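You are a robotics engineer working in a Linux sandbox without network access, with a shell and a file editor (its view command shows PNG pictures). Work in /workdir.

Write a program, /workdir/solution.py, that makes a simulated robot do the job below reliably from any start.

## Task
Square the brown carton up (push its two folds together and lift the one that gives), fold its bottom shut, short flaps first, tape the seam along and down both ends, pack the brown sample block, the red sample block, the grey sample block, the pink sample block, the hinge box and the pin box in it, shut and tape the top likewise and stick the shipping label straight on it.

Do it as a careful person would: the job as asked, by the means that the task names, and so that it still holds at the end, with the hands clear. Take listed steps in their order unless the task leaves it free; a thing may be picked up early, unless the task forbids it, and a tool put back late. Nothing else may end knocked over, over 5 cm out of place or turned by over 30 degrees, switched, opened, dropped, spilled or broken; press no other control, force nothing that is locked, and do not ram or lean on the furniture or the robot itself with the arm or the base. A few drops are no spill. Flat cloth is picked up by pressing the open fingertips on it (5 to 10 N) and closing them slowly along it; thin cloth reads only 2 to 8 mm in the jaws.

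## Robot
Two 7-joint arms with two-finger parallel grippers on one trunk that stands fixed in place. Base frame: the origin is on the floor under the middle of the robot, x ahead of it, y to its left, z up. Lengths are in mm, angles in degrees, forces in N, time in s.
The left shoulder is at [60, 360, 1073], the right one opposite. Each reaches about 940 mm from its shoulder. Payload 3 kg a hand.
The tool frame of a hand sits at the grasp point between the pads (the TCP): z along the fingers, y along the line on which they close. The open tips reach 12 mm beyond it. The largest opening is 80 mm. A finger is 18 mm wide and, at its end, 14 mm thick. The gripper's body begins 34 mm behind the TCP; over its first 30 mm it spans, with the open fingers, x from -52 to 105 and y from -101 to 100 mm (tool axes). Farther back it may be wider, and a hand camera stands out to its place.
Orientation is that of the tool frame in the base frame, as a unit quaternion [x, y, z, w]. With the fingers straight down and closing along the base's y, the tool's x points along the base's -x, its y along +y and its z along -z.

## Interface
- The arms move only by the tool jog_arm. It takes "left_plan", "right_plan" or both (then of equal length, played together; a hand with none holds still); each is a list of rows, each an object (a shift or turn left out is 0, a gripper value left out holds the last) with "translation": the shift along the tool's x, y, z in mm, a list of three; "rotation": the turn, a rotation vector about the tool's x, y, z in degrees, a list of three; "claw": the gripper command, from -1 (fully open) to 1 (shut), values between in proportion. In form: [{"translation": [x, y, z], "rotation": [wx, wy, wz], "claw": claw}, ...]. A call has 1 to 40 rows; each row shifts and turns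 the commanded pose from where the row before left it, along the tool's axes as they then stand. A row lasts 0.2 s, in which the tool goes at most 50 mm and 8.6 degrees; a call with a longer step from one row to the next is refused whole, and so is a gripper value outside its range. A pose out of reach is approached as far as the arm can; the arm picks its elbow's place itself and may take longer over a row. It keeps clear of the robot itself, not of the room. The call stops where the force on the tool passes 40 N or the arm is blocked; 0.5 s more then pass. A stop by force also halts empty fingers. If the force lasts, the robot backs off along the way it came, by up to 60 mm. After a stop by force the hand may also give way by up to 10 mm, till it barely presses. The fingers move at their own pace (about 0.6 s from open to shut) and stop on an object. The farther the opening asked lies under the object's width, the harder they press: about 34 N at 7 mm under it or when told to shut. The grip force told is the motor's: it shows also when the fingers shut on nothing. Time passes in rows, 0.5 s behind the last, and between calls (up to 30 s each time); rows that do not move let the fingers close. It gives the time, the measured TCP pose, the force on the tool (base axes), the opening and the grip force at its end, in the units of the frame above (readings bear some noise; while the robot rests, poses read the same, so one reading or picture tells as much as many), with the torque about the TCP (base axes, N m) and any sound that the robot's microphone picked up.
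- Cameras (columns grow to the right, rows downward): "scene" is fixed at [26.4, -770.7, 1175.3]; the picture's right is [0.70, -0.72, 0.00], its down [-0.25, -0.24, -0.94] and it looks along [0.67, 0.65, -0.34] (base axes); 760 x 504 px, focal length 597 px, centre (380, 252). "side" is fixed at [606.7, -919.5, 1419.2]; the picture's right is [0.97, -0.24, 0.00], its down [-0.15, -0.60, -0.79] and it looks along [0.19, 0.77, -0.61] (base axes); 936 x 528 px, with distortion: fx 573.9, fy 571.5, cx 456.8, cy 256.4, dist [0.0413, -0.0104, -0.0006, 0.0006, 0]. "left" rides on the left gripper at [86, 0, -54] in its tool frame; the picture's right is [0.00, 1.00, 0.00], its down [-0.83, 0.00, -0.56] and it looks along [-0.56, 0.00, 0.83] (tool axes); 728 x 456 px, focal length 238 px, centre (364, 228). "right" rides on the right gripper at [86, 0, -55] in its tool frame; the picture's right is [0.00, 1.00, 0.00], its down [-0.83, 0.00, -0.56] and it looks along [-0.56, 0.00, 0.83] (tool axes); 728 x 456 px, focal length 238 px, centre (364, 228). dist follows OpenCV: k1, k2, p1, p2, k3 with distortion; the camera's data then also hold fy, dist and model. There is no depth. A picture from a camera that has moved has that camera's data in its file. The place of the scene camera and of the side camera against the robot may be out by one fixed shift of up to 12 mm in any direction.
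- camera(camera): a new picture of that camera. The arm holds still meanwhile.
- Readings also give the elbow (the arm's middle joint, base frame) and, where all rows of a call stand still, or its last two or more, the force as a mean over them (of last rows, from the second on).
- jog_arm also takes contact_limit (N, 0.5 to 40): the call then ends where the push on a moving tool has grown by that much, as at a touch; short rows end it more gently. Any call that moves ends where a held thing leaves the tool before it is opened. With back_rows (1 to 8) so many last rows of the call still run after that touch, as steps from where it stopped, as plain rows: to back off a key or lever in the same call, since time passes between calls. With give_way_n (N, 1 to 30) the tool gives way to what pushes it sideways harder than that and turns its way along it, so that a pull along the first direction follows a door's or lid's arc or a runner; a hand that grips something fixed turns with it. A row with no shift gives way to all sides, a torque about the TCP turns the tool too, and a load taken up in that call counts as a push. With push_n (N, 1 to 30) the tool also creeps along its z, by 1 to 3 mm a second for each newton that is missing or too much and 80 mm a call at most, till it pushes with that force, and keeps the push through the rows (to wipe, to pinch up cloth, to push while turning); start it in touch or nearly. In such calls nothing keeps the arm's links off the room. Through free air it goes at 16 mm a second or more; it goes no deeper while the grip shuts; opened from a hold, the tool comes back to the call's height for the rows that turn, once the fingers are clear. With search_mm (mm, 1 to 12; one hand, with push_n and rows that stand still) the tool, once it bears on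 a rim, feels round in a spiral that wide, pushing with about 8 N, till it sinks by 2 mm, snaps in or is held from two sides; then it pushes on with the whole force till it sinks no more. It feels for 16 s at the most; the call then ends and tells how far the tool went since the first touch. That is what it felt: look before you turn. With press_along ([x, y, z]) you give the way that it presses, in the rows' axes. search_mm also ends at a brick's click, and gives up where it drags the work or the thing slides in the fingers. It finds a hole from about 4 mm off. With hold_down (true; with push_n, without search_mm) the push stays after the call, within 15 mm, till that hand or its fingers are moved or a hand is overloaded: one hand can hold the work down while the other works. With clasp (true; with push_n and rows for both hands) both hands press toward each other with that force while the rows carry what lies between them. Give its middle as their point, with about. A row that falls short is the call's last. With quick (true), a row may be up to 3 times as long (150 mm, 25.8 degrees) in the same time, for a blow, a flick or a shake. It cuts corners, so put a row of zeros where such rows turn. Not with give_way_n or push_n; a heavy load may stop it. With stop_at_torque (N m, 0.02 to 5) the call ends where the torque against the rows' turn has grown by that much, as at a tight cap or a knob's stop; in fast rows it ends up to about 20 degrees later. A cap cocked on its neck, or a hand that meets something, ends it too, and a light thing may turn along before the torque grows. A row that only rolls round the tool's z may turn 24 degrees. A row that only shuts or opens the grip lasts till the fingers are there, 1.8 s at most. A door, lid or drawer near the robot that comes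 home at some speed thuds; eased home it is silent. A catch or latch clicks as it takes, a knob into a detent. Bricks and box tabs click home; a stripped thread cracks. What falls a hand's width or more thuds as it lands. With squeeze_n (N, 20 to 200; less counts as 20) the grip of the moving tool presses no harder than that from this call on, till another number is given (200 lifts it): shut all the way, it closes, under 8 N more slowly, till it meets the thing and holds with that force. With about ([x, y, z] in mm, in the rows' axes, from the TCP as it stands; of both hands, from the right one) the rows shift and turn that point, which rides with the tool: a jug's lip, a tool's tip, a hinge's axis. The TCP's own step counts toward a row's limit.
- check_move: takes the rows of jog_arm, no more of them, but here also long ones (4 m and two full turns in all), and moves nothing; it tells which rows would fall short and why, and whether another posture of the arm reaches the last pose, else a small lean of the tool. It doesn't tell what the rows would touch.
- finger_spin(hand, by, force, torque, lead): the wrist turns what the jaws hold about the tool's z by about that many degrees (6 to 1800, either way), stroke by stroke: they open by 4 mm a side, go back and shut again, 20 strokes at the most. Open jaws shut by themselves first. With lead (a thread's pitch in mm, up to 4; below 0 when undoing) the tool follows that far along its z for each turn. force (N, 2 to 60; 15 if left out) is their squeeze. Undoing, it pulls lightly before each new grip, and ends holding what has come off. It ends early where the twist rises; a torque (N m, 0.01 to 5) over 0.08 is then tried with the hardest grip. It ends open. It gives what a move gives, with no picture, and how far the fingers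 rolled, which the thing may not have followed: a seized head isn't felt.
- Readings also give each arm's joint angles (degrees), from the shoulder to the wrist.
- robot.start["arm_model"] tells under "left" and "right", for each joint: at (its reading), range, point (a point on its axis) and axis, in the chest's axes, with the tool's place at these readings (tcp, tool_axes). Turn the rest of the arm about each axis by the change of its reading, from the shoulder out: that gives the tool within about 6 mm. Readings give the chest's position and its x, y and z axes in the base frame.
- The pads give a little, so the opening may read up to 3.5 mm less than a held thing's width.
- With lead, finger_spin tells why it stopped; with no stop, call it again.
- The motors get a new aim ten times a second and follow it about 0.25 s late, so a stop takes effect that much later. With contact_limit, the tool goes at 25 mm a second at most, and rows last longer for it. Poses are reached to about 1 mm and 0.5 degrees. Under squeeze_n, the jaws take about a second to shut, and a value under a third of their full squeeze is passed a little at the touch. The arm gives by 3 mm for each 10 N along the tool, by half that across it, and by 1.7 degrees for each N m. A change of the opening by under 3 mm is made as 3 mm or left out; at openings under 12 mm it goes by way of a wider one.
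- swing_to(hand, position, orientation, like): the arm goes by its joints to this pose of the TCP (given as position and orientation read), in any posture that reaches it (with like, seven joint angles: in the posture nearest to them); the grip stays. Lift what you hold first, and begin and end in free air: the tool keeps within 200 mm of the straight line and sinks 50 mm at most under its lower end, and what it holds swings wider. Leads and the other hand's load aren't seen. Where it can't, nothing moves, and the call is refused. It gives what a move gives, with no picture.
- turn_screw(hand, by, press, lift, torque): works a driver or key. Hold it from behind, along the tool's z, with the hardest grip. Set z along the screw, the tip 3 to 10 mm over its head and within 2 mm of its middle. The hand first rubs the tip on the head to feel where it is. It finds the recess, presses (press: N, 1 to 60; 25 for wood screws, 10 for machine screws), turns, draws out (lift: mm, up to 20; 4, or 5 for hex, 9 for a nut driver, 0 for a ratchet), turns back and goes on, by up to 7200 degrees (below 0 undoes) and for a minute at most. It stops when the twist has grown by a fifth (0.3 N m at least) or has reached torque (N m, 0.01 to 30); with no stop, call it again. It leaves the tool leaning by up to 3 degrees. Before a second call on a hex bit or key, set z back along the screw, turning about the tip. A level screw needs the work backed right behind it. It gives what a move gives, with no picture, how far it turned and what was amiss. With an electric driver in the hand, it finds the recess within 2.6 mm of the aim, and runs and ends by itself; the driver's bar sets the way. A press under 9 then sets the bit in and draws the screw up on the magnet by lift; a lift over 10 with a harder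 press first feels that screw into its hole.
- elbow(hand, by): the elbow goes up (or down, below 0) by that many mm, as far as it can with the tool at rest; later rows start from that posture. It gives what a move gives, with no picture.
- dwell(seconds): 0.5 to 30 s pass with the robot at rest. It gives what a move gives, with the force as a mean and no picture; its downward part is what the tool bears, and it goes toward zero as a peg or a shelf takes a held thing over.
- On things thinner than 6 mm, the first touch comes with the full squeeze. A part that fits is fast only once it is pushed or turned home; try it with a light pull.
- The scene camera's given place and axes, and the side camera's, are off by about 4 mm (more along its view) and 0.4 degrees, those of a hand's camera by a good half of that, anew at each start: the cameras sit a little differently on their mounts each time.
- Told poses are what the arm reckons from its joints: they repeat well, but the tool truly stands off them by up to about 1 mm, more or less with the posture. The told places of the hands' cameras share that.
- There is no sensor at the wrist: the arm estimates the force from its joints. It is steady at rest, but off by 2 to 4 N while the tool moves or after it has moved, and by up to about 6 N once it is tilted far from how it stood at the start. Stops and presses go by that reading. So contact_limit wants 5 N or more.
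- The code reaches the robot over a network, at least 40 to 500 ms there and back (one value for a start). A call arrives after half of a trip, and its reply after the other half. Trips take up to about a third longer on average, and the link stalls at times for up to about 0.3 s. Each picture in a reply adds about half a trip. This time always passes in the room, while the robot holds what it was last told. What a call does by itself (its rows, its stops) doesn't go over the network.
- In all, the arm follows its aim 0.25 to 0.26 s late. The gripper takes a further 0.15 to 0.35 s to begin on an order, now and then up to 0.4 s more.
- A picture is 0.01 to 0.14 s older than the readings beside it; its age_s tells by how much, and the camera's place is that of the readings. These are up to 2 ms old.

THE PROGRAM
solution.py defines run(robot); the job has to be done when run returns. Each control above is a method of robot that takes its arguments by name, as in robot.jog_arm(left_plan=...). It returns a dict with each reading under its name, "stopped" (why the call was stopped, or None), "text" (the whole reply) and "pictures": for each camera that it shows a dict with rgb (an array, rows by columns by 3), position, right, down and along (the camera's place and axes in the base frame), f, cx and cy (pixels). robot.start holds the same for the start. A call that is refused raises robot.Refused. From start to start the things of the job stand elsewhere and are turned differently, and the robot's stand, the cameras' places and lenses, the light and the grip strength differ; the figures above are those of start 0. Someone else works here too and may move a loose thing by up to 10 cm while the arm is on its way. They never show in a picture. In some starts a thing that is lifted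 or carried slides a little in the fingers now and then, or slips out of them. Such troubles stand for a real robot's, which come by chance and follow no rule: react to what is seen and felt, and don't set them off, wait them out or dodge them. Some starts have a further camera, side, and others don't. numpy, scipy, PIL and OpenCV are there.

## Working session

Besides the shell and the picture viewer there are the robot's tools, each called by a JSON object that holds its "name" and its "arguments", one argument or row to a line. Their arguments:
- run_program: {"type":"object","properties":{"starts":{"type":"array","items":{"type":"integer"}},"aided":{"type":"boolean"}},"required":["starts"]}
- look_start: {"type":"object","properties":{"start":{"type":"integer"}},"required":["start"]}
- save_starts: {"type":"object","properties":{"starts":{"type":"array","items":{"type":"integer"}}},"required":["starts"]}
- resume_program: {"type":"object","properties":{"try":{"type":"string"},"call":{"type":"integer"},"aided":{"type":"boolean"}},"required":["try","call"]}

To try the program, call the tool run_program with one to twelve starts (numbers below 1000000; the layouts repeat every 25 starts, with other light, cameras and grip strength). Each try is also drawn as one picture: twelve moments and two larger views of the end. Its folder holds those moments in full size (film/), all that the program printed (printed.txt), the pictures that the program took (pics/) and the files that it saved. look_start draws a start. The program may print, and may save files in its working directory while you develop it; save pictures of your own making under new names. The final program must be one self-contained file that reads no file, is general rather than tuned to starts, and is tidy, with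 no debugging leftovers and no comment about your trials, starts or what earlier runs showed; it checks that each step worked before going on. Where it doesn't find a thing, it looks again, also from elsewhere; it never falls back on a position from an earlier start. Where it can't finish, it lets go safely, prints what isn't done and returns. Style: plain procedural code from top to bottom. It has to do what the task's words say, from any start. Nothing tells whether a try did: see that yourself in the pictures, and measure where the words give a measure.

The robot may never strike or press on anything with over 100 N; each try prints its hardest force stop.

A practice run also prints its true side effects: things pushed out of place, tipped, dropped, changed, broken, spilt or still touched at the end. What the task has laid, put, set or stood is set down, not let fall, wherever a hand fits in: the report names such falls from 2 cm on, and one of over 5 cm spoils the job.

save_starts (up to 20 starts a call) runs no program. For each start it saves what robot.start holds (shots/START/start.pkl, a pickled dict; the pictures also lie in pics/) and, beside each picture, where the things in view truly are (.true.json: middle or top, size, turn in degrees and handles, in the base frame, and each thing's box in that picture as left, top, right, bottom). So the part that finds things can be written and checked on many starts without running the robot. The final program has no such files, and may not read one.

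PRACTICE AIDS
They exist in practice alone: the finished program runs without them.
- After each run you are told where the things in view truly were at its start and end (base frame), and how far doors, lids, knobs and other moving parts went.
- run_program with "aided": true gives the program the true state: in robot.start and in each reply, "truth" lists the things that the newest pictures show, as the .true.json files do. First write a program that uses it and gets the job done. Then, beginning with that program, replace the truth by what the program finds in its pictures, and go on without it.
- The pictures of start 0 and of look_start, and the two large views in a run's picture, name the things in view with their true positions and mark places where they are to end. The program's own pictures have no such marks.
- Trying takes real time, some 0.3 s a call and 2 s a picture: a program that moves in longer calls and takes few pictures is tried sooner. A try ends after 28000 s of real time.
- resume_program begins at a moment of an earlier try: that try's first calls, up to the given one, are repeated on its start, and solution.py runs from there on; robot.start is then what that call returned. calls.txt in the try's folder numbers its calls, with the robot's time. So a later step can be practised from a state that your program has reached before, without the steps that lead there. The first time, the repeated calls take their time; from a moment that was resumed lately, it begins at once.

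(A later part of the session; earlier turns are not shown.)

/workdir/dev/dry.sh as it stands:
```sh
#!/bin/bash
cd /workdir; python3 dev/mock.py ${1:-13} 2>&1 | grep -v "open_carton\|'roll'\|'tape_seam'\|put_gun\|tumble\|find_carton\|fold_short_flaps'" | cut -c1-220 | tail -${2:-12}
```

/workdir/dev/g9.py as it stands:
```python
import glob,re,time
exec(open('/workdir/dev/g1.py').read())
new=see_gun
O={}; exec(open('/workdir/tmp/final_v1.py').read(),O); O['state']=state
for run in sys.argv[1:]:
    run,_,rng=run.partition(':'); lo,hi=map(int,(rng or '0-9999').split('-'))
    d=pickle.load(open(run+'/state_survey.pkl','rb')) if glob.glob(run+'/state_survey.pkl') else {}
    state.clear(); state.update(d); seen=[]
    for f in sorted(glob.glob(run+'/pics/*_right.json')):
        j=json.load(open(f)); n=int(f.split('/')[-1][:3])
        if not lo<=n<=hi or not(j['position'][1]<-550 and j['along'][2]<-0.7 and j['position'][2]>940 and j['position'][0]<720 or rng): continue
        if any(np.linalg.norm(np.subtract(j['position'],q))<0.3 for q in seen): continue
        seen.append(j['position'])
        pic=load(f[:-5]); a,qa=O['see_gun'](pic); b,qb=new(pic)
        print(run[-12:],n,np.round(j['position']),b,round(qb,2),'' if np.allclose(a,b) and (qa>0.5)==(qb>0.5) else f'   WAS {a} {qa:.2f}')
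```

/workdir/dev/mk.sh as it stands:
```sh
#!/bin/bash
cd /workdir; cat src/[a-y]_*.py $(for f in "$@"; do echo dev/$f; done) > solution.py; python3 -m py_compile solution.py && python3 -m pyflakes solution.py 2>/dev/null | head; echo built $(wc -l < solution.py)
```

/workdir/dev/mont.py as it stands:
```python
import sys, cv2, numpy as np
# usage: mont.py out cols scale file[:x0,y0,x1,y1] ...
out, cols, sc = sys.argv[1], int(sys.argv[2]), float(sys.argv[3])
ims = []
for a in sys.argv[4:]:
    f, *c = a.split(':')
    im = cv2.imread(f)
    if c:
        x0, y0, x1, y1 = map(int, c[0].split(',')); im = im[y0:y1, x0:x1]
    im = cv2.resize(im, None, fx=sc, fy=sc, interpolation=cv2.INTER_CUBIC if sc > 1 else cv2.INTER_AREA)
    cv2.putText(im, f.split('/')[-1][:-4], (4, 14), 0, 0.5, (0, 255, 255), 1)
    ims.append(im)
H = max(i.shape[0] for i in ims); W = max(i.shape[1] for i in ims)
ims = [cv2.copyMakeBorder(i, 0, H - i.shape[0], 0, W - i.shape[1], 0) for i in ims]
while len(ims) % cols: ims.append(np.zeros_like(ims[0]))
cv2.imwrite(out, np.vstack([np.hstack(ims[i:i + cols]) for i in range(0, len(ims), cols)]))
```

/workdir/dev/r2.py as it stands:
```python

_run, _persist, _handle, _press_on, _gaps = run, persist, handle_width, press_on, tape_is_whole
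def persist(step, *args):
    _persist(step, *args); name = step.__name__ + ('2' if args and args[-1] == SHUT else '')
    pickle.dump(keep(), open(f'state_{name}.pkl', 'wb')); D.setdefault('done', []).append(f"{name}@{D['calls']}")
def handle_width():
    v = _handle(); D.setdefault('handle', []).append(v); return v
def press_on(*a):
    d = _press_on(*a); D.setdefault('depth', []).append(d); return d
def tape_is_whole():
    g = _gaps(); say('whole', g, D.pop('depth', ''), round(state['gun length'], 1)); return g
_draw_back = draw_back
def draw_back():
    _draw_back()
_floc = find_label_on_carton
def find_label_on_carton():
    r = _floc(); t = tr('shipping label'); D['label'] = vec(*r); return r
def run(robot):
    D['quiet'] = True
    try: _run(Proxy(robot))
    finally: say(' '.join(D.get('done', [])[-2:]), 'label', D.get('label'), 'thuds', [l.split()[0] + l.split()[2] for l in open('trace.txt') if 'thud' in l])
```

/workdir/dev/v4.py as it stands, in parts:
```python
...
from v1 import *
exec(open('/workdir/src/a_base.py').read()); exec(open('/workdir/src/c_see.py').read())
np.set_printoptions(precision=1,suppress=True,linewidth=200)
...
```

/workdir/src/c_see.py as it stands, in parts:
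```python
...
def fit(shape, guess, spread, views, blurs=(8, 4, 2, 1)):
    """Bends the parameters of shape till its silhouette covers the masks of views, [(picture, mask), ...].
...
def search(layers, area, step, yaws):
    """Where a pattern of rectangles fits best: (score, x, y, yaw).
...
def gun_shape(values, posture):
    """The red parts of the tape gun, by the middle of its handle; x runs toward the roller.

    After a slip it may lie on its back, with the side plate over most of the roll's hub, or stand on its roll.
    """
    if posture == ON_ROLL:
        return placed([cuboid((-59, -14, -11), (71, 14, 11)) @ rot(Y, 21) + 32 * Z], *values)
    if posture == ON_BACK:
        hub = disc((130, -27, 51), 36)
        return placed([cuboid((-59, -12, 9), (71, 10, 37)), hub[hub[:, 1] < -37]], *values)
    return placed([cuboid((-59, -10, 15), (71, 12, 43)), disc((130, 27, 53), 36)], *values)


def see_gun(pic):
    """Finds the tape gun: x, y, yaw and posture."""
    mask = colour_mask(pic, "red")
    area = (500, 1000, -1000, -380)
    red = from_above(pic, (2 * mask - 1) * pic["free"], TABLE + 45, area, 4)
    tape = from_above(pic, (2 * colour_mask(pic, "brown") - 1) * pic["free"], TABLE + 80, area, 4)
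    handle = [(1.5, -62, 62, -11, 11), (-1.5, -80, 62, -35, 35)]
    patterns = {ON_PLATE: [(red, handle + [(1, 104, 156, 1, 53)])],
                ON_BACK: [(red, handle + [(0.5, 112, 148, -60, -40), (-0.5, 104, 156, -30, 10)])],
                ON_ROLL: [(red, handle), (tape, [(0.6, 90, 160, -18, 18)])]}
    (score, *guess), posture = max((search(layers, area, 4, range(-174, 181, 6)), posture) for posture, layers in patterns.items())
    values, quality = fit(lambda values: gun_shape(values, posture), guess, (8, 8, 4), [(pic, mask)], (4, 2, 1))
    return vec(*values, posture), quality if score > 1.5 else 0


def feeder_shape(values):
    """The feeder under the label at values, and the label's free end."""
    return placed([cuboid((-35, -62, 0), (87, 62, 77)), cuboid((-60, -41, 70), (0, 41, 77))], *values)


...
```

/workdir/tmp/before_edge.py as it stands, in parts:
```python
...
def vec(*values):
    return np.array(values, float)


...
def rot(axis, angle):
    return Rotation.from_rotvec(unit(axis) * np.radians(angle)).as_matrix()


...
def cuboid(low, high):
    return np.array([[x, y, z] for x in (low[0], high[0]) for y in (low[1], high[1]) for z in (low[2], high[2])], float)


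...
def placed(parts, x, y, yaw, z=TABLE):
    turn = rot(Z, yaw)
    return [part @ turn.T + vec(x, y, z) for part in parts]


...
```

View /workdir/tmp/m.png

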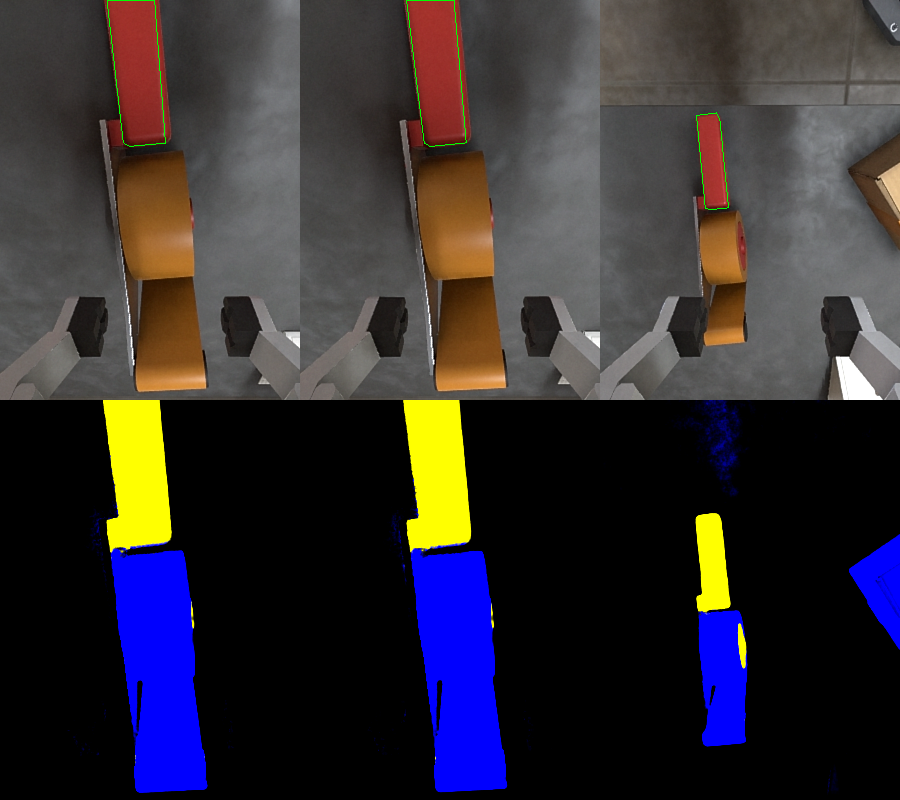

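```bash
cd /workdir && python3 - <<'EOF'
p='src/c_see.py'; s=open(p).read()
s=s.replace("placed([cuboid((-59, -14, -11), (71, 14, 11)) @ rot(Y, 21) + 32 * Z], *values)","placed([cuboid((-59, -16, -11), (71, 16, 11)) @ rot(Y, 21) + 32 * Z], *values)")
s=s.replace("(tape, [(0.6, 90, 160, -18, 18)])","(tape, [(0.9, 90, 160, -18, 18)])")
open(p,'w').write(s)
EOF
bash dev/mk.sh dbg.py r2.py; python3 dev/g9.py runs/089_start212:586-625 | cut -c1-80; python3 dev/g9.py runs/086_start{101,108,112,121,123,19,23,3} runs/089_start{204,206,215,222} > tmp/g9.txt; wc -l tmp/g9.txt; grep WAS tmp/g9.txt
```

```text
built 1925
089_start212 586 [ 599. -645. 1083.] [ 649.6 -489.9  127.8    2. ] 0    WAS [ 57
089_start212 588 [ 626. -654.  975.] [ 607.8 -672.6    5.6    2. ] 0.86    WAS [
089_start212 590 [ 626. -654.  975.] [ 607.4 -672.6    5.7    2. ] 0.87    WAS [
089_start212 592 [ 589. -400. 1125.] [ 610.8 -672.6    5.3    2. ] 0.9    WAS [ 
089_start212 594 [ 590. -601. 1124.] [ 609.8 -673.5    5.1    2. ] 0.9    WAS [ 
089_start212 596 [ 626. -654.  975.] [ 607.6 -672.7    5.7    2. ] 0.87    WAS [
089_start212 598 [ 626. -653.  975.] [ 607.9 -672.7    5.6    2. ] 0.87    WAS [
089_start212 600 [ 590. -400. 1125.] [ 610.7 -672.6    5.3    2. ] 0.91    WAS [
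089_start212 602 [ 590. -600. 1126.] [ 609.6 -673.6    4.8    2. ] 0.91    WAS [
089_start212 609 [ 601. -645. 1082.] [ 646.1 -486.8  125.8    2. ] 0    WAS [ 74
089_start212 611 [ 628. -653.  974.] [ 607.4 -672.7    5.7    2. ] 0.88    WAS [
089_start212 615 [ 591. -400. 1123.] [ 611.2 -672.5    5.1    2. ] 0.88    WAS [
089_start212 617 [ 592. -601. 1124.] [ 609.5 -673.4    4.7    2. ] 0.9    WAS [ 
089_start212 619 [ 628. -653.  974.] [ 607.2 -672.1    5.9    2. ] 0.87    WAS [
089_start212 623 [ 592. -401. 1123.] [ 610.8 -672.4    4.9    2. ] 0.86    WAS [
089_start212 625 [ 592. -601. 1124.] [ 609.4 -673.5    5.1    2. ] 0.89    WAS [
121 tmp/g9.txt
086_start101 477 [ 574. -759.  974.] [ 806.  -450.6 -100.     2. ] 0.31    WAS [ 809.3 -434.6  -76.     0. ] 0.90
s/086_start3 567 [ 598. -641.  973.] [ 720.5 -510.3  158.3    2. ] 0.51    WAS [ 721.3 -502.7  137.2    1. ] 0.67
```

```bash
cd /workdir && python3 dev/mont.py tmp/m.png 2 1.0 runs/086_start101/pics/477_right.png runs/086_start3/pics/567_right.png; grep -E "start101 4[6-9]|start3 5[5-9]" tmp/g9.txt
```

```text
086_start101 462 [ 570. -761.  976.] [ 627.2 -761.3    0.1    0. ] 0.99 
086_start101 469 [ 601. -760.  971.] [ 628.6 -792.8    3.1    0. ] 0.04 
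086_start101 477 [ 574. -759.  974.] [ 806.  -450.6 -100.     2. ] 0.31    WAS [ 809.3 -434.6  -76.     0. ] 0.90
s/086_start3 567 [ 598. -641.  973.] [ 720.5 -510.3  158.3    2. ] 0.51    WAS [ 721.3 -502.7  137.2    1. ] 0.67
s/086_start3 584 [ 597. -641.  974.] [ 653.9 -641.2    1.5    0. ] 0.99 
```

View /workdir/tmp/m.png

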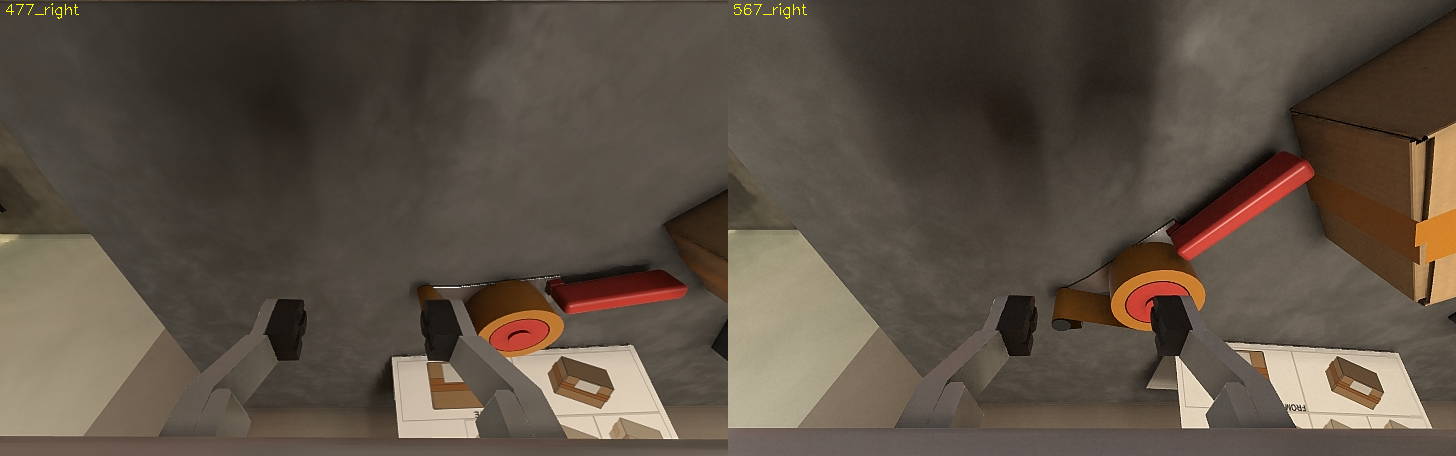

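```bash
cd /workdir && python3 - <<'EOF'
p='src/c_see.py'; s=open(p).read()
old=s[s.index("    (score, *guess), posture = max("):s.index("def feeder_shape")]
new='''    found = [(None, 0)]
    for posture, layers in patterns.items():
        score, *guess = search(layers, area, 4, range(-174, 181, 6))
        if score > 1.5:
            values, quality = fit(lambda values: gun_shape(values, posture), guess, (8, 8, 4), [(pic, mask)], (4, 2, 1))
            found.append((vec(*values, posture), quality))
    return max(found, key=lambda candidate: candidate[1])


'''
s=s.replace(old,new)
open(p,'w').write(s)
p='dev/g9.py'; s=open(p).read()
s=s.replace("b,qb=new(pic)","b,qb=new(pic); b=a*0 if b is None else b").replace("'' if np.allclose(a,b) and (qa>0.5)==(qb>0.5)","'' if (np.allclose(a,b) or qa<0.5) and (qa>0.5)==(qb>0.5)")
open(p,'w').write(s)
EOF
bash dev/mk.sh dbg.py r2.py; ls runs | tail -62 | tr '\n' ' '; (python3 dev/g9.py runs/086_start{101,108,112,121,123,19,23,3} runs/089_start{204,206,215,222} > tmp/g9.txt &  python3 dev/g9.py runs/089_start212:586-625 runs/08[345]_start* > tmp/g9b.txt; wait); wc -l tmp/g9.txt tmp/g9b.txt; grep WAS tmp/g9.txt tmp/g9b.txt; grep -E " 1\. ?\] " tmp/g9b.txt | head
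```

```text
built 1929
081_start5 081_start9 082_start0 082_start1 082_start19 082_start2 082_start3 082_start5 083_start13 083_start14 083_start2 083_start23 083_start5 083_start6 084_start13 084_start23 084_start5 084_start6 085_start16 085_start23 085_start5 086_start101 086_start108 086_start110 086_start112 086_start113 086_start117 086_start120 086_start121 086_start123 086_start19 086_start23 086_start3 087_start200 087_start202 087_start204 087_start205 087_start206 087_start207 087_start209 087_start211 087_start214 087_start215 087_start216 087_start218 088_start215 089_start204 089_start206 089_start212 089_start213 089_start215 089_start216 089_start222 089_start224 090_start206 091_start206 092_start222 093_start213 093_start215 093_start216 093_start222 094_start206   121 tmp/g9.txt
   16 tmp/g9b.txt
  137 total
tmp/g9b.txt:089_start212 588 [ 626. -654.  975.] [ 607.8 -672.6    5.6    2. ] 0.86    WAS [ 623.2 -676.9  178.9    1. ] 0.00
tmp/g9b.txt:089_start212 590 [ 626. -654.  975.] [ 607.4 -672.6    5.7    2. ] 0.87    WAS [ 622.2 -676.3 -170.6    1. ] 0.00
tmp/g9b.txt:089_start212 592 [ 589. -400. 1125.] [ 610.8 -672.6    5.3    2. ] 0.9    WAS [ 610.6 -673.2    0.1    0. ] 0.42
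tmp/g9b.txt:089_start212 594 [ 590. -601. 1124.] [ 609.8 -673.5    5.1    2. ] 0.9    WAS [ 624.  -676.9 -178.8    1. ] 0.28
tmp/g9b.txt:089_start212 596 [ 626. -654.  975.] [ 607.6 -672.7    5.7    2. ] 0.87    WAS [ 623.1 -676.1  177.1    1. ] 0.00
tmp/g9b.txt:089_start212 598 [ 626. -653.  975.] [ 607.9 -672.7    5.6    2. ] 0.87    WAS [ 623.5 -676.6  177.2    1. ] 0.00
tmp/g9b.txt:089_start212 600 [ 590. -400. 1125.] [ 610.7 -672.6    5.3    2. ] 0.91    WAS [ 611.  -673.2    1.1    0. ] 0.41
tmp/g9b.txt:089_start212 602 [ 590. -600. 1126.] [ 609.6 -673.6    4.8    2. ] 0.91    WAS [ 623.7 -676.7 -178.8    1. ] 0.28
tmp/g9b.txt:089_start212 611 [ 628. -653.  974.] [ 607.4 -672.7    5.7    2. ] 0.88    WAS [ 621.9 -677.  -172.8    1. ] 0.00
tmp/g9b.txt:089_start212 615 [ 591. -400. 1123.] [ 611.2 -672.5    5.1    2. ] 0.88    WAS [ 611.1 -673.1    0.1    0. ] 0.43
tmp/g9b.txt:089_start212 617 [ 592. -601. 1124.] [ 609.5 -673.4    4.7    2. ] 0.9    WAS [ 624.1 -676.3 -178.2    1. ] 0.28
tmp/g9b.txt:089_start212 619 [ 628. -653.  974.] [ 607.2 -672.1    5.9    2. ] 0.87    WAS [ 622.5 -675.1  176.8    1. ] 0.00
tmp/g9b.txt:089_start212 623 [ 592. -401. 1123.] [ 610.8 -672.4    4.9    2. ] 0.86    WAS [ 610.5 -673.     0.6    0. ] 0.42
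tmp/g9b.txt:089_start212 625 [ 592. -601. 1124.] [ 609.4 -673.5    5.1    2. ] 0.89    WAS [ 623.8 -677.  -178.8    1. ] 0.30
089_start212 588 [ 626. -654.  975.] [ 607.8 -672.6    5.6    2. ] 0.86    WAS [ 623.2 -676.9  178.9    1. ] 0.00
089_start212 590 [ 626. -654.  975.] [ 607.4 -672.6    5.7    2. ] 0.87    WAS [ 622.2 -676.3 -170.6    1. ] 0.00
089_start212 594 [ 590. -601. 1124.] [ 609.8 -673.5    5.1    2. ] 0.9    WAS [ 624.  -676.9 -178.8    1. ] 0.28
089_start212 596 [ 626. -654.  975.] [ 607.6 -672.7    5.7    2. ] 0.87    WAS [ 623.1 -676.1  177.1    1. ] 0.00
089_start212 598 [ 626. -653.  975.] [ 607.9 -672.7    5.6    2. ] 0.87    WAS [ 623.5 -676.6  177.2    1. ] 0.00
089_start212 602 [ 590. -600. 1126.] [ 609.6 -673.6    4.8    2. ] 0.91    WAS [ 623.7 -676.7 -178.8    1. ] 0.28
089_start212 611 [ 628. -653.  974.] [ 607.4 -672.7    5.7    2. ] 0.88    WAS [ 621.9 -677.  -172.8    1. ] 0.00
089_start212 617 [ 592. -601. 1124.] [ 609.5 -673.4    4.7    2. ] 0.9    WAS [ 624.1 -676.3 -178.2    1. ] 0.28
089_start212 619 [ 628. -653.  974.] [ 607.2 -672.1    5.9    2. ] 0.87    WAS [ 622.5 -675.1  176.8    1. ] 0.00
089_start212 625 [ 592. -601. 1124.] [ 609.4 -673.5    5.1    2. ] 0.89    WAS [ 623.8 -677.  -178.8    1. ] 0.30
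```

```bash
cd /workdir && bash dev/mk.sh dbg.py r2.py && bash dev/dry.sh 13 2>&1 | tail -15
```

```text
built 1929
   WARN ('lift_gun_off', 1501) right limit [ -62.   94.  118. -100.  113.  210.   22.] at [ 710. -295. 1188.]
   WARN ('carry_gun', 783) right limit [-57.  85. 107. -78. 146. 212.  -8.] at [ 756. -329. 1181.]
   WARN ('carry_gun', 783) right jump [-37.  99. 113. -39. 113. 213. -78.] -> [-48.  69.  66. -78.  79. 177.   6.] at [ 887. -454.  954.]
[152 323s] whole False [0, 0, 0, 0, 0] 175.0
   WARN ('approach_item', 1058) left limit [  32.   23.  -56. -112.   23.  120. -162.] at [621. 167. 990.]
   WARN ('approach_item', 1059) left limit [   9.   18.  -30. -115.   12.  130. -162.] at [625. 164. 956.]
   WARN ('bring_item', 1093) left limit [  -5.   29.  -14. -117.   12.  144. -162.] at [625. 164. 838.]
   WARN ('bring_item', 1094) left limit [ -10.   38.   -9. -114.   12.  152. -162.] at [625. 165. 763.]
   WARN ('bring_item', 1095) left limit [ -10.   38.   -9. -114.   12.  152. -162.] at [625. 165. 763.]
   WARN ('bring_item', 1097) left limit [  -9.   37.   -9. -115.   12.  151. -162.] at [625. 165. 770.]
[398 791s] whole False [0, 0, 0, 0, 0] 175.0
The carton is packed, taped and labelled.
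```

```bash
cd /workdir && cat src/e_gun.py && cat dev/x1.py 2>/dev/null | head -50; ls dev src; cat dev/mk.sh
```

```text
# ---------------------------------------------------------------- the tape gun

GUN_PARK = vec(630, -760, 0, ON_PLATE)
GUN_GRIP = vec(62, 0, 31)


def gun_grip(values):
    """The grip on the gun that lies at values: from above, on the handle, close to the roll."""
    turn = rot(Z, values[2])
    return vec(*values[:2], TABLE) + turn @ GUN_GRIP, turn @ DOWN


def handle_width():
    """How wide the gun's handle shows in the hand's camera, which changes if the gun swings or slides in the fingers."""
    return (colour_mask(look("right"), "red")[5:40, 230:500] > 0.5).sum(1).mean()


def gun_sits_well():
    return 17 < opening("right") < 24 and abs(handle_width() - state["handle"]) < 0.13 * state["handle"]


def carry_gun(goal, like=None):
    """Takes the gun through free air, gently, since it swings in the fingers at a jolt."""
    move(right=glide("right", goal, like), speed=90, turn=18)


def butt_grips(values, pitches=(0,)):
    """Grips on the end of the gun's handle, with the hand either way round."""
    turn = rot(Z, values[2])
    position = vec(*values[:2], TABLE) + turn @ vec(-42, 0, 28)
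    return [(position, turn @ rot(Z, spin) @ rot(Y, pitch) @ DOWN) for pitch in pitches for spin in (0, 180)]


def ease(*holds):
    return min(25, *(leeway("right", hold) for hold in holds))


def find_gun():
    """Looks for the gun from above where it was last, and else from further up."""
    for attempt in range(8):
        x, y = state["gun"][:2]
        above = (vec(min(x + 30, 60 + np.sqrt(max(750 ** 2 - (y + 360) ** 2, 0))), y, TABLE + 180), DOWN, 50)
        close = attempt % 4 < 2
        travel(right=above if close else (vec(660, -400 - 200 * (attempt % 2), 1050), rot(Y, 15) @ DOWN, 50))
        values, quality = see_gun(look("right"))
        if quality > 0.5:
            moved = np.linalg.norm(values[:2] - (x, y)) > 25
            state["gun"] = values
            if close and not moved:
                return values
    raise Trouble("the tape gun was not found")


def close_on_gun(hold):
    """Comes down on the handle and grips it. Tells whether that worked, and else rises again."""
    travel(right=shifted(hold, 80 * Z, 50))
    move(right=shifted(hold, 35 * Z))
    if not move(right=hold, contact_limit=15):
        grip("right", 0, squeeze_n=200)
        if 17 < opening("right") < 24:
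            return True
    let_gun_go()
    return False


def let_gun_go():
    grip("right", 50)
    state["right", "load"] = None
    rise("right", TABLE + 150)


def slide_gun(values):
    """Slides and turns a gun that the arm can't take as it lies toward where it can."""
    goal = values + vec(*35 * unit(vec(640, -640) - values[:2]), np.clip(np.clip(values[2], -45, 45) - values[2], -40, 40), 0)
    start, end = max(zip(*(butt_grips(place, (0, -14, 20, 40)) for place in (values, goal))), key=lambda holds: ease(*holds))
    if close_on_gun(start):
        move(right=shifted(end, Z), speed=60, turn=20)
        let_gun_go()
        state["gun"] = goal


def turn_gun_over(values, hold):
    """Lets a gun that lies on its back swing down from the fingers, and lays it down toward its other side."""
    turn = rot(Z, 180 - values[2]) @ hold[1]
    if close_on_gun(hold):
        move(right=[shifted(hold, 150 * Z), (vec(620, -680, 1075), hold[1])], speed=100)
        way = [(vec(900 - 320 * sin(angle), -680, TABLE + 31 + 300 * cos(angle)), rot(Y, 0.6 * angle - 54) @ turn) for angle in range(15, 91, 5)]
        travel(right=(vec(620, -680, 1075), turn))
        move(right=[shifted(way[0], 15 * Z), *way], speed=80, turn=25)
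        let_gun_go()
        state["gun"] = vec(622, -680, 0, ON_PLATE)


def tip_gun_over(values):
    """Pushes a gun that stands on its roll over onto its plate, or onto its back if there is no room for that."""
    origin, turn = vec(*values[:2], TABLE), rot(Z, values[2])
    fallen = origin + turn @ vec(110, -100, 0)
    side = 1 if fallen[0] > TABLE_FRONT + 30 and fallen[1] > -850 else -1
    start, end = max(([(origin + turn @ vec(110, side * y, 95), turn @ rot(Z, spin) @ rot(Y, pitch) @ DOWN, 0) for y in (65, -15)]
                      for pitch in (0, -14) for spin in (0, 180)), key=lambda poses: ease(*poses))
    travel(right=shifted(start, 100 * Z, 0))
    move(right=[start, end], speed=50)
    rise("right", TABLE + 200)


def take_gun(lift):
    for _ in range(12):
        values = find_gun()
        hold = max(butt_grips(values), key=ease) if values[3] == ON_BACK else gun_grip(values)
        if values[3] == ON_ROLL:
            tip_gun_over(values)
        elif ease(hold) < 20:
            slide_gun(values)
        elif values[3] == ON_BACK:
            turn_gun_over(values, hold)
        elif close_on_gun(hold):
            state.setdefault("gun's place", values)
            state["handle"], state["right", "load"] = handle_width(), values
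            move(right=shifted(hold, lift * Z), speed=40)
            if gun_sits_well():
                return
            put_gun(values)
    raise Trouble("the tape gun could not be picked up")


def put_gun(values):
    """Lays the gun down by feel, as it may have slid in the fingers."""
    hold = gun_grip(values)
    if opening("right") > 10:
        carry_gun(shifted(hold, 45 * Z))
    if opening("right") > 10:
        move(right=hold, contact_limit=10, speed=20)
    state["gun"], state["gun fell"] = values, opening("right") <= 10
    let_gun_go()


def carry_gun_off(values):
    """Takes the gun from over the carton to the table, at values."""
    carry_gun(shifted(gun_grip(GUN_PARK), 120 * Z))
    put_gun(values)


def move_gun(goal, lies_well):
    for _ in range(4):
        values = find_gun()
        if lies_well(values) and values[3] == ON_PLATE and not state.get("gun fell"):
            return
        take_gun(45)
        put_gun(goal)
    raise Trouble("the tape gun could not be laid in its place")


def park_gun():
    """Lays the gun out of the carton's way."""
    move_gun(GUN_PARK, lambda values: values[1] < GUN_PARK[1] + 30)


def put_gun_back():
    place = state["gun's place"]
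    move_gun(place, lambda values: np.linalg.norm(values[:2] - place[:2]) < 25 and abs(values[2] - place[2]) < 12)

def run(robot):
    def steps():
        d = pickle.load(open('/workdir/runs/089_start206/carton097.pkl', 'rb'))
        state['carton'] = d['v']; set_rim(d['v'], OPEN); state['gun length'] = 173.2; state['right', 'load'] = GUN_PARK
        state['left', 'aim'] = hold_pose(90, -13)[:2]
        try: roll_tape()
        finally: draw_back()
        carry_gun_off(GUN_PARK)
        set_rim(find_carton(state["carton"], SHUT, OPEN), OPEN)
        say(tape_is_whole())
    resumed(robot, steps, '089_start206/carton097.pkl')
dev:
cam.py
cuts.py
dbg.py
dry.sh
e1.py
e10.py
e11.py
e12.py
e13.py
e2.py
e3.py
e4.py
e5.py
e6.py
e7.py
e8.py
e9.py
f1.py
f2.py
fits.py
g1.py
g10.py
g2.py
g3.py
g4.py
g9.py
geo.py
gs.py
gs2.py
gs3.py
gunk.py
h1.py
h2.py
i2.py
i3.py
i4.py
kin.py
kin0.py
l1.py
lay.py
lb1.py
lb2.py
lb3.py
lib0.py
mk.sh
mock.py
mont.py
p1.py
p2.py
p3.py
p4.py
p5.py
r1.py
r2.py
show.py
stubs.py
t.sh
t1.py
t10.py
t11.py
t11b.py
t12.py
t13.py
t14.py
t15.py
t16.py
t17.py
t18.py
t19.py
t2.py
t20.py
t21.py
t22.py
t3.py
t4.py
t5.py
t6.py
t7.py
t8.py
t9.py
tr.sh
v1.py
v10.py
v2.py
v3.py
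v4.py
v5.py
v6.py
v7.py
v8.py
v9.py
w1.py
w1f.py
w2.py
w3.py
wall1.py
walls.py
x1.py

src:
a_base.py
b_arm.py
c_see.py
d_survey.py
e_gun.py
f_items.py
g_square.py
h_flaps.py
i_tape.py
j_turn.py
k_pack.py
l_label.py
m_run.py
#!/bin/bash
cd /workdir; cat src/[a-y]_*.py $(for f in "$@"; do echo dev/$f; done) > solution.py; python3 -m py_compile solution.py && python3 -m pyflakes solution.py 2>/dev/null | head; echo built $(wc -l < solution.py)
```

```bash
cd /workdir && cat dev/dbg.py dev/r2.py && cat src/m_run.py && ls runs/089_start212 | head -40 && sed -n 520,560p runs/089_start212/calls.txt
```

```text
# ======== debug layer
import pickle, time, traceback
np.set_printoptions(precision=1, suppress=True, linewidth=200)
D = {'calls': 0, 'truth': {}, 'fit': 0}
class Proxy:
    def __init__(s, r): s.r = r; s.start = r.start; s.Refused = r.Refused
    def __getattr__(s, n):
        def f(**kw):
            r = getattr(s.r, n)(**kw); D['calls'] += 1
            if r.get('truth'):
                for t in r['truth']: D['truth'][t['name']] = dict(t, at=r.get('clock', state['now']['clock']))
            if 'left_position' in r:
                ex = [l for l in r['text'].split('\n') if l.strip() and not l.startswith(('clock', 'left_', 'right_', 'chest', 'stopped', 'truth', 'taken', 'left joints', 'right joints', 'stops so far'))]
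                who = [fr.name for fr in traceback.extract_stack() if fr.name not in ('move', 'move_both', 'f', 'travel', 'grip', 'look', 'rise', '<listcomp>', 'w')][-1]
                with open('trace.txt', 'a') as fo:
                    fo.write(f"{D['calls']} {r['clock']} {who} " + ' | '.join(f"{[round(a) for a in r[h + '_position']]} F{r[h + '_ft_force']} T{r[h + '_ft_torque']} o{r[h + '_opening']} q{[round(a) for a in r[h + '_joint angles']]}" for h in HANDS if n == 'jog_arm' and h + '_plan' in kw or n != 'jog_arm' and h in kw.values()) + f" {(r.get('stopped') or '')[:90]} {' / '.join(ex)[:150] if n != 'camera' else 'CAM'}\n")
                if any('leant' in l for l in ex): print('  !', who, [l for l in ex if 'leant' in l])
            return r
        return f
def tr(name): return D['truth'].get(name, {})
def flaps():
    return ' '.join(f"{''.join(w[0] for w in n.split()[2:])}{t['now']:.0f}" for n, t in sorted(D['truth'].items()) if 'now' in t and t['at'] > state['now']['clock'] - 4)
def say(*a): print(f"[{D['calls']} {state['now']['clock']:.0f}s]", *a)
def dump(name, obj):
    D['fit'] += 1; pickle.dump(obj, open(f"{name}{D['calls']:03d}.pkl", 'wb'))
def slim(p): return {k: v for k, v in p.items() if k not in ('red', 'blue', 'light')}
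def keep(): return {k: v for k, v in state.items() if k not in ('robot', 'now', 'views')}
_see_carton = see_carton
def see_carton(pics, guess, upper, lower, lying=False):
    v, q = _see_carton(pics, guess, upper, lower, lying)
    dump('carton', dict(pics=[slim(p) for p in pics], guess=guess, upper=upper, lower=lower, lying=lying, v=v, q=q, truth=dict(D['truth']), state=keep()))
    c = tr('brown carton'); e = ''
    if c and c['at'] > state['now']['clock'] - 4:
        m, R = carton_pose(v, lying, lower); sd = R @ vec(85 * sin(v[3]) + 1.75, -85 * cos(v[3]), 0)
        e = f"err{min((m + k * sd - c['centre'] for k in (1, -1)), key=np.linalg.norm)} yaw{c['yaw']}"
    if not D.get('quiet'): say('carton', v, f'q{q:.2f}', e, flaps())
    return v, q
def checkpoint(name):
    say('==', name); pickle.dump(keep(), open(f'state_{name}.pkl', 'wb'))
def begin(robot, saved=None):
    state.clear(); state.update(pickle.load(open(saved, 'rb')) if saved else {})
    state.update(robot=Proxy(robot), now=dict(robot.start), heard='')
    if not saved: state.update({(h, 'aim'): measured(h) for h in HANDS})
def probe(tag):
    pic = look('right'); dump('gun_' + tag, dict(pic=slim(pic), pose=measured('right'), aim=aim('right'), truth=tr('red tape gun'), state=keep()))
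    g = tr('red tape gun'); p, R = measured('right'); n = state['now']
    say(tag, 'gun', R.T @ (np.array(g['centre']) - p) if g and g['at'] > n['clock'] - 1 else None, 'off', p - aim('right')[0], 'F', n['right_ft_force'], n['left_ft_force'], 'o', n['right_opening'], 'heard', state['heard'].split()); state['heard'] = ''
def guarded(robot, steps, saved=None):
    begin(robot, saved)
    try: steps()
    except Trouble as t: say('TROUBLE', str(t)[:150], [(f.name, f.lineno) for f in traceback.extract_tb(t.__traceback__)][2:-1])
def peek(tag, cam='scene'):
    state['robot'].camera(camera=cam); n = state['now']; c = tr('brown carton'); g = tr('red tape gun'); p, R = measured('right')
    say(tag, 'box', box_in_rim(), flaps(), 'gun', R.T @ (np.array(g['centre']) - p) if g and g['at'] > n['clock'] - 1 else None, 'offR', p - aim('right')[0], 'FR', n['right_ft_force'], 'FL', n['left_ft_force'], 'o', n['right_opening'], state['heard'].split()); state['heard'] = ''
def resumed(robot, steps, path):
    d = pickle.load(open('/workdir/runs/' + path, 'rb')); d = d.get('state', d)
    state.clear(); state.update(d); state.update(robot=Proxy(robot), now=dict(robot.start), heard='')
    if 'clock' not in state['now']: note(state['robot'].dwell(seconds=0.5))
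    state.update({(h, 'aim'): measured(h) for h in HANDS})
    try: steps()
    except Trouble as t: say('TROUBLE', str(t)[:150], [(f.name, f.lineno) for f in traceback.extract_tb(t.__traceback__)][2:-1])
def true_box():
    c = tr('brown carton'); R = rot(Z, c['yaw'] + 90); m = np.array(c['centre'])
    return min((m + k * 86.75 * R[:, 0] for k in (1, -1)), key=lambda q: np.linalg.norm((q - state['rim'][0])[:2])), wrap(c['yaw'] + 90, 180)
def box_in_rim():
    m, yaw = true_box(); o, R = state['rim']
    return vec(*(R.T @ (m - o))[:2], wrap(yaw - np.degrees(np.arctan2(R[1, 0], R[0, 0])), 180))

_run, _persist, _handle, _press_on, _gaps = run, persist, handle_width, press_on, tape_is_whole
def persist(step, *args):
    _persist(step, *args); name = step.__name__ + ('2' if args and args[-1] == SHUT else '')
    pickle.dump(keep(), open(f'state_{name}.pkl', 'wb')); D.setdefault('done', []).append(f"{name}@{D['calls']}")
def handle_width():
    v = _handle(); D.setdefault('handle', []).append(v); return v
def press_on(*a):
    d = _press_on(*a); D.setdefault('depth', []).append(d); return d
def tape_is_whole():
    g = _gaps(); say('whole', g, D.pop('depth', ''), round(state['gun length'], 1)); return g
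_draw_back = draw_back
def draw_back():
    _draw_back()
_floc = find_label_on_carton
def find_label_on_carton():
    r = _floc(); t = tr('shipping label'); D['label'] = vec(*r); return r
def run(robot):
    D['quiet'] = True
    try: _run(Proxy(robot))
    finally: say(' '.join(D.get('done', [])[-2:]), 'label', D.get('label'), 'thuds', [l.split()[0] + l.split()[2] for l in open('trace.txt') if 'thud' in l])


# ---------------------------------------------------------------- the job

def back_off():
    """Lifts the hands clear, and puts back the gun or the item that they hold."""
    for hand in (*HANDS, "left"):
        position, turn = aim(hand)
        within_reach = [z for z in range(900, 1081, 20) if leeway(hand, (vec(*position[:2], z), turn)) > 25]
        try:
            if state[hand, "load"] is None and 1 < opening(hand) < 27:
                grip(hand, 30)
            rise(hand, max(within_reach, default=0), speed=100)
        except Trouble as trouble:
            print(f"backing off: {trouble}")
    settle(*HANDS)
    if state["left", "load"] is not None:
        travel(left=shifted(state["left", "load"], 230 * Z))
        set_item_down(state["left", "load"], OVER_FLAPS)
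    if state["right", "load"] is not None:
        carry_gun_off(GUN_PARK)


def persist(step, *args):
    """Does a step. If it goes wrong, backs off, looks for the carton again and tries anew."""
    for attempt in range(4):
        try:
            if attempt and state["shape"]:
                find_carton(state["carton"], *state["shape"])
            return step(*args)
        except Trouble as trouble:
            print(f"{step.__name__}: {trouble}")
            back_off()
    raise Trouble("it went wrong four times")


STEPS = (("find the things", survey),
         ("clear the carton's place", clear_carton_area),
         ("lay the tape gun aside", park_gun),
         ("open the carton", open_carton),
         ("stand it on end", stand_carton),
         ("square it up", square_carton),
         ("fold the bottom's short flaps", fold_short_flaps, OPEN),
         ("fold the bottom's long flaps", fold_long_flaps, OPEN),
         ("tape the bottom", tape_seam, OPEN),
         ("lay the tape gun aside again", park_gun),
         ("turn the carton over", turn_carton_over),
         ("pack it", pack_items),
         ("carry it to the taping place", carry_by_flaps, TAPING_PLACE, SHUT),
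         ("fold the top's short flaps", fold_short_flaps, SHUT),
         ("fold the top's long flaps", fold_long_flaps, SHUT),
         ("tape the top", tape_seam, SHUT),
         ("carry it to the labelling place", carry_to_labelling_place),
         ("take the label", take_label),
         ("lay it on the carton", lay_label),
         ("press it down", press_label),
         ("put the tape gun back", put_gun_back))


def run(robot):
    state.clear()
    state.update(robot=robot, now=dict(robot.start), heard="", shape=None)
    for hand in HANDS:
        state[hand, "aim"], state[hand, "load"] = measured(hand), None
    for k, (_, *step) in enumerate(STEPS):
        try:
            persist(*step)
        except (Trouble, robot.Refused) as trouble:
            print(f"Stopped, because {trouble}. Not done: {', '.join(what for what, *_ in STEPS[k:])}.")
            return
    print("The carton is packed, taped and labelled.")
calls.txt
carton133.pkl
carton146.pkl
carton157.pkl
carton164.pkl
carton171.pkl
carton180.pkl
carton239.pkl
carton272.pkl
carton388.pkl
carton399.pkl
carton406.pkl
carton413.pkl
carton422.pkl
carton481.pkl
carton494.pkl
carton509.pkl
carton520.pkl
carton530.pkl
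carton553.pkl
carton575.pkl
carton597.pkl
film
film.png
pics
printed.txt
solution.py
state_carry_by_flaps2.pkl
state_carry_to_labelling_place.pkl
state_clear_carton_area.pkl
state_fold_long_flaps.pkl
state_fold_long_flaps2.pkl
state_fold_short_flaps.pkl
state_fold_short_flaps2.pkl
state_lay_label.pkl
state_open_carton.pkl
state_pack_items.pkl
state_park_gun.pkl
state_press_label.pkl
state_square_carton.pkl
520 1006.5 s camera
521 1011.4 s jog_arm
522 1013.0 s jog_arm
523 1014.1 s dwell
524 1016.0 s jog_arm
525 1024.6 s jog_arm
526 1029.8 s jog_arm
527 1031.3 s jog_arm
528 1034.1 s jog_arm
529 1034.2 s camera
530 1034.4 s camera
531 1038.4 s jog_arm
532 1038.5 s camera
533 1039.8 s jog_arm
534 1039.9 s camera
535 1042.6 s jog_arm
536 1042.7 s camera
537 1044.8 s jog_arm
538 1044.9 s camera
539 1046.8 s jog_arm
540 1046.9 s camera
541 1048.2 s jog_arm
542 1048.3 s camera
543 1051.0 s jog_arm
544 1051.1 s camera
545 1053.2 s jog_arm
546 1053.3 s camera
547 1054.8 s jog_arm
548 1056.0 s jog_arm
549 1057.2 s jog_arm
550 1058.3 s dwell
551 1062.0 s jog_arm
552 1062.1 s camera
553 1062.2 s camera
554 1066.1 s jog_arm
555 1066.2 s camera
556 1067.3 s jog_arm
557 1067.4 s camera
558 1070.1 s jog_arm
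559 1070.2 s camera
560 1072.3 s jog_arm
```

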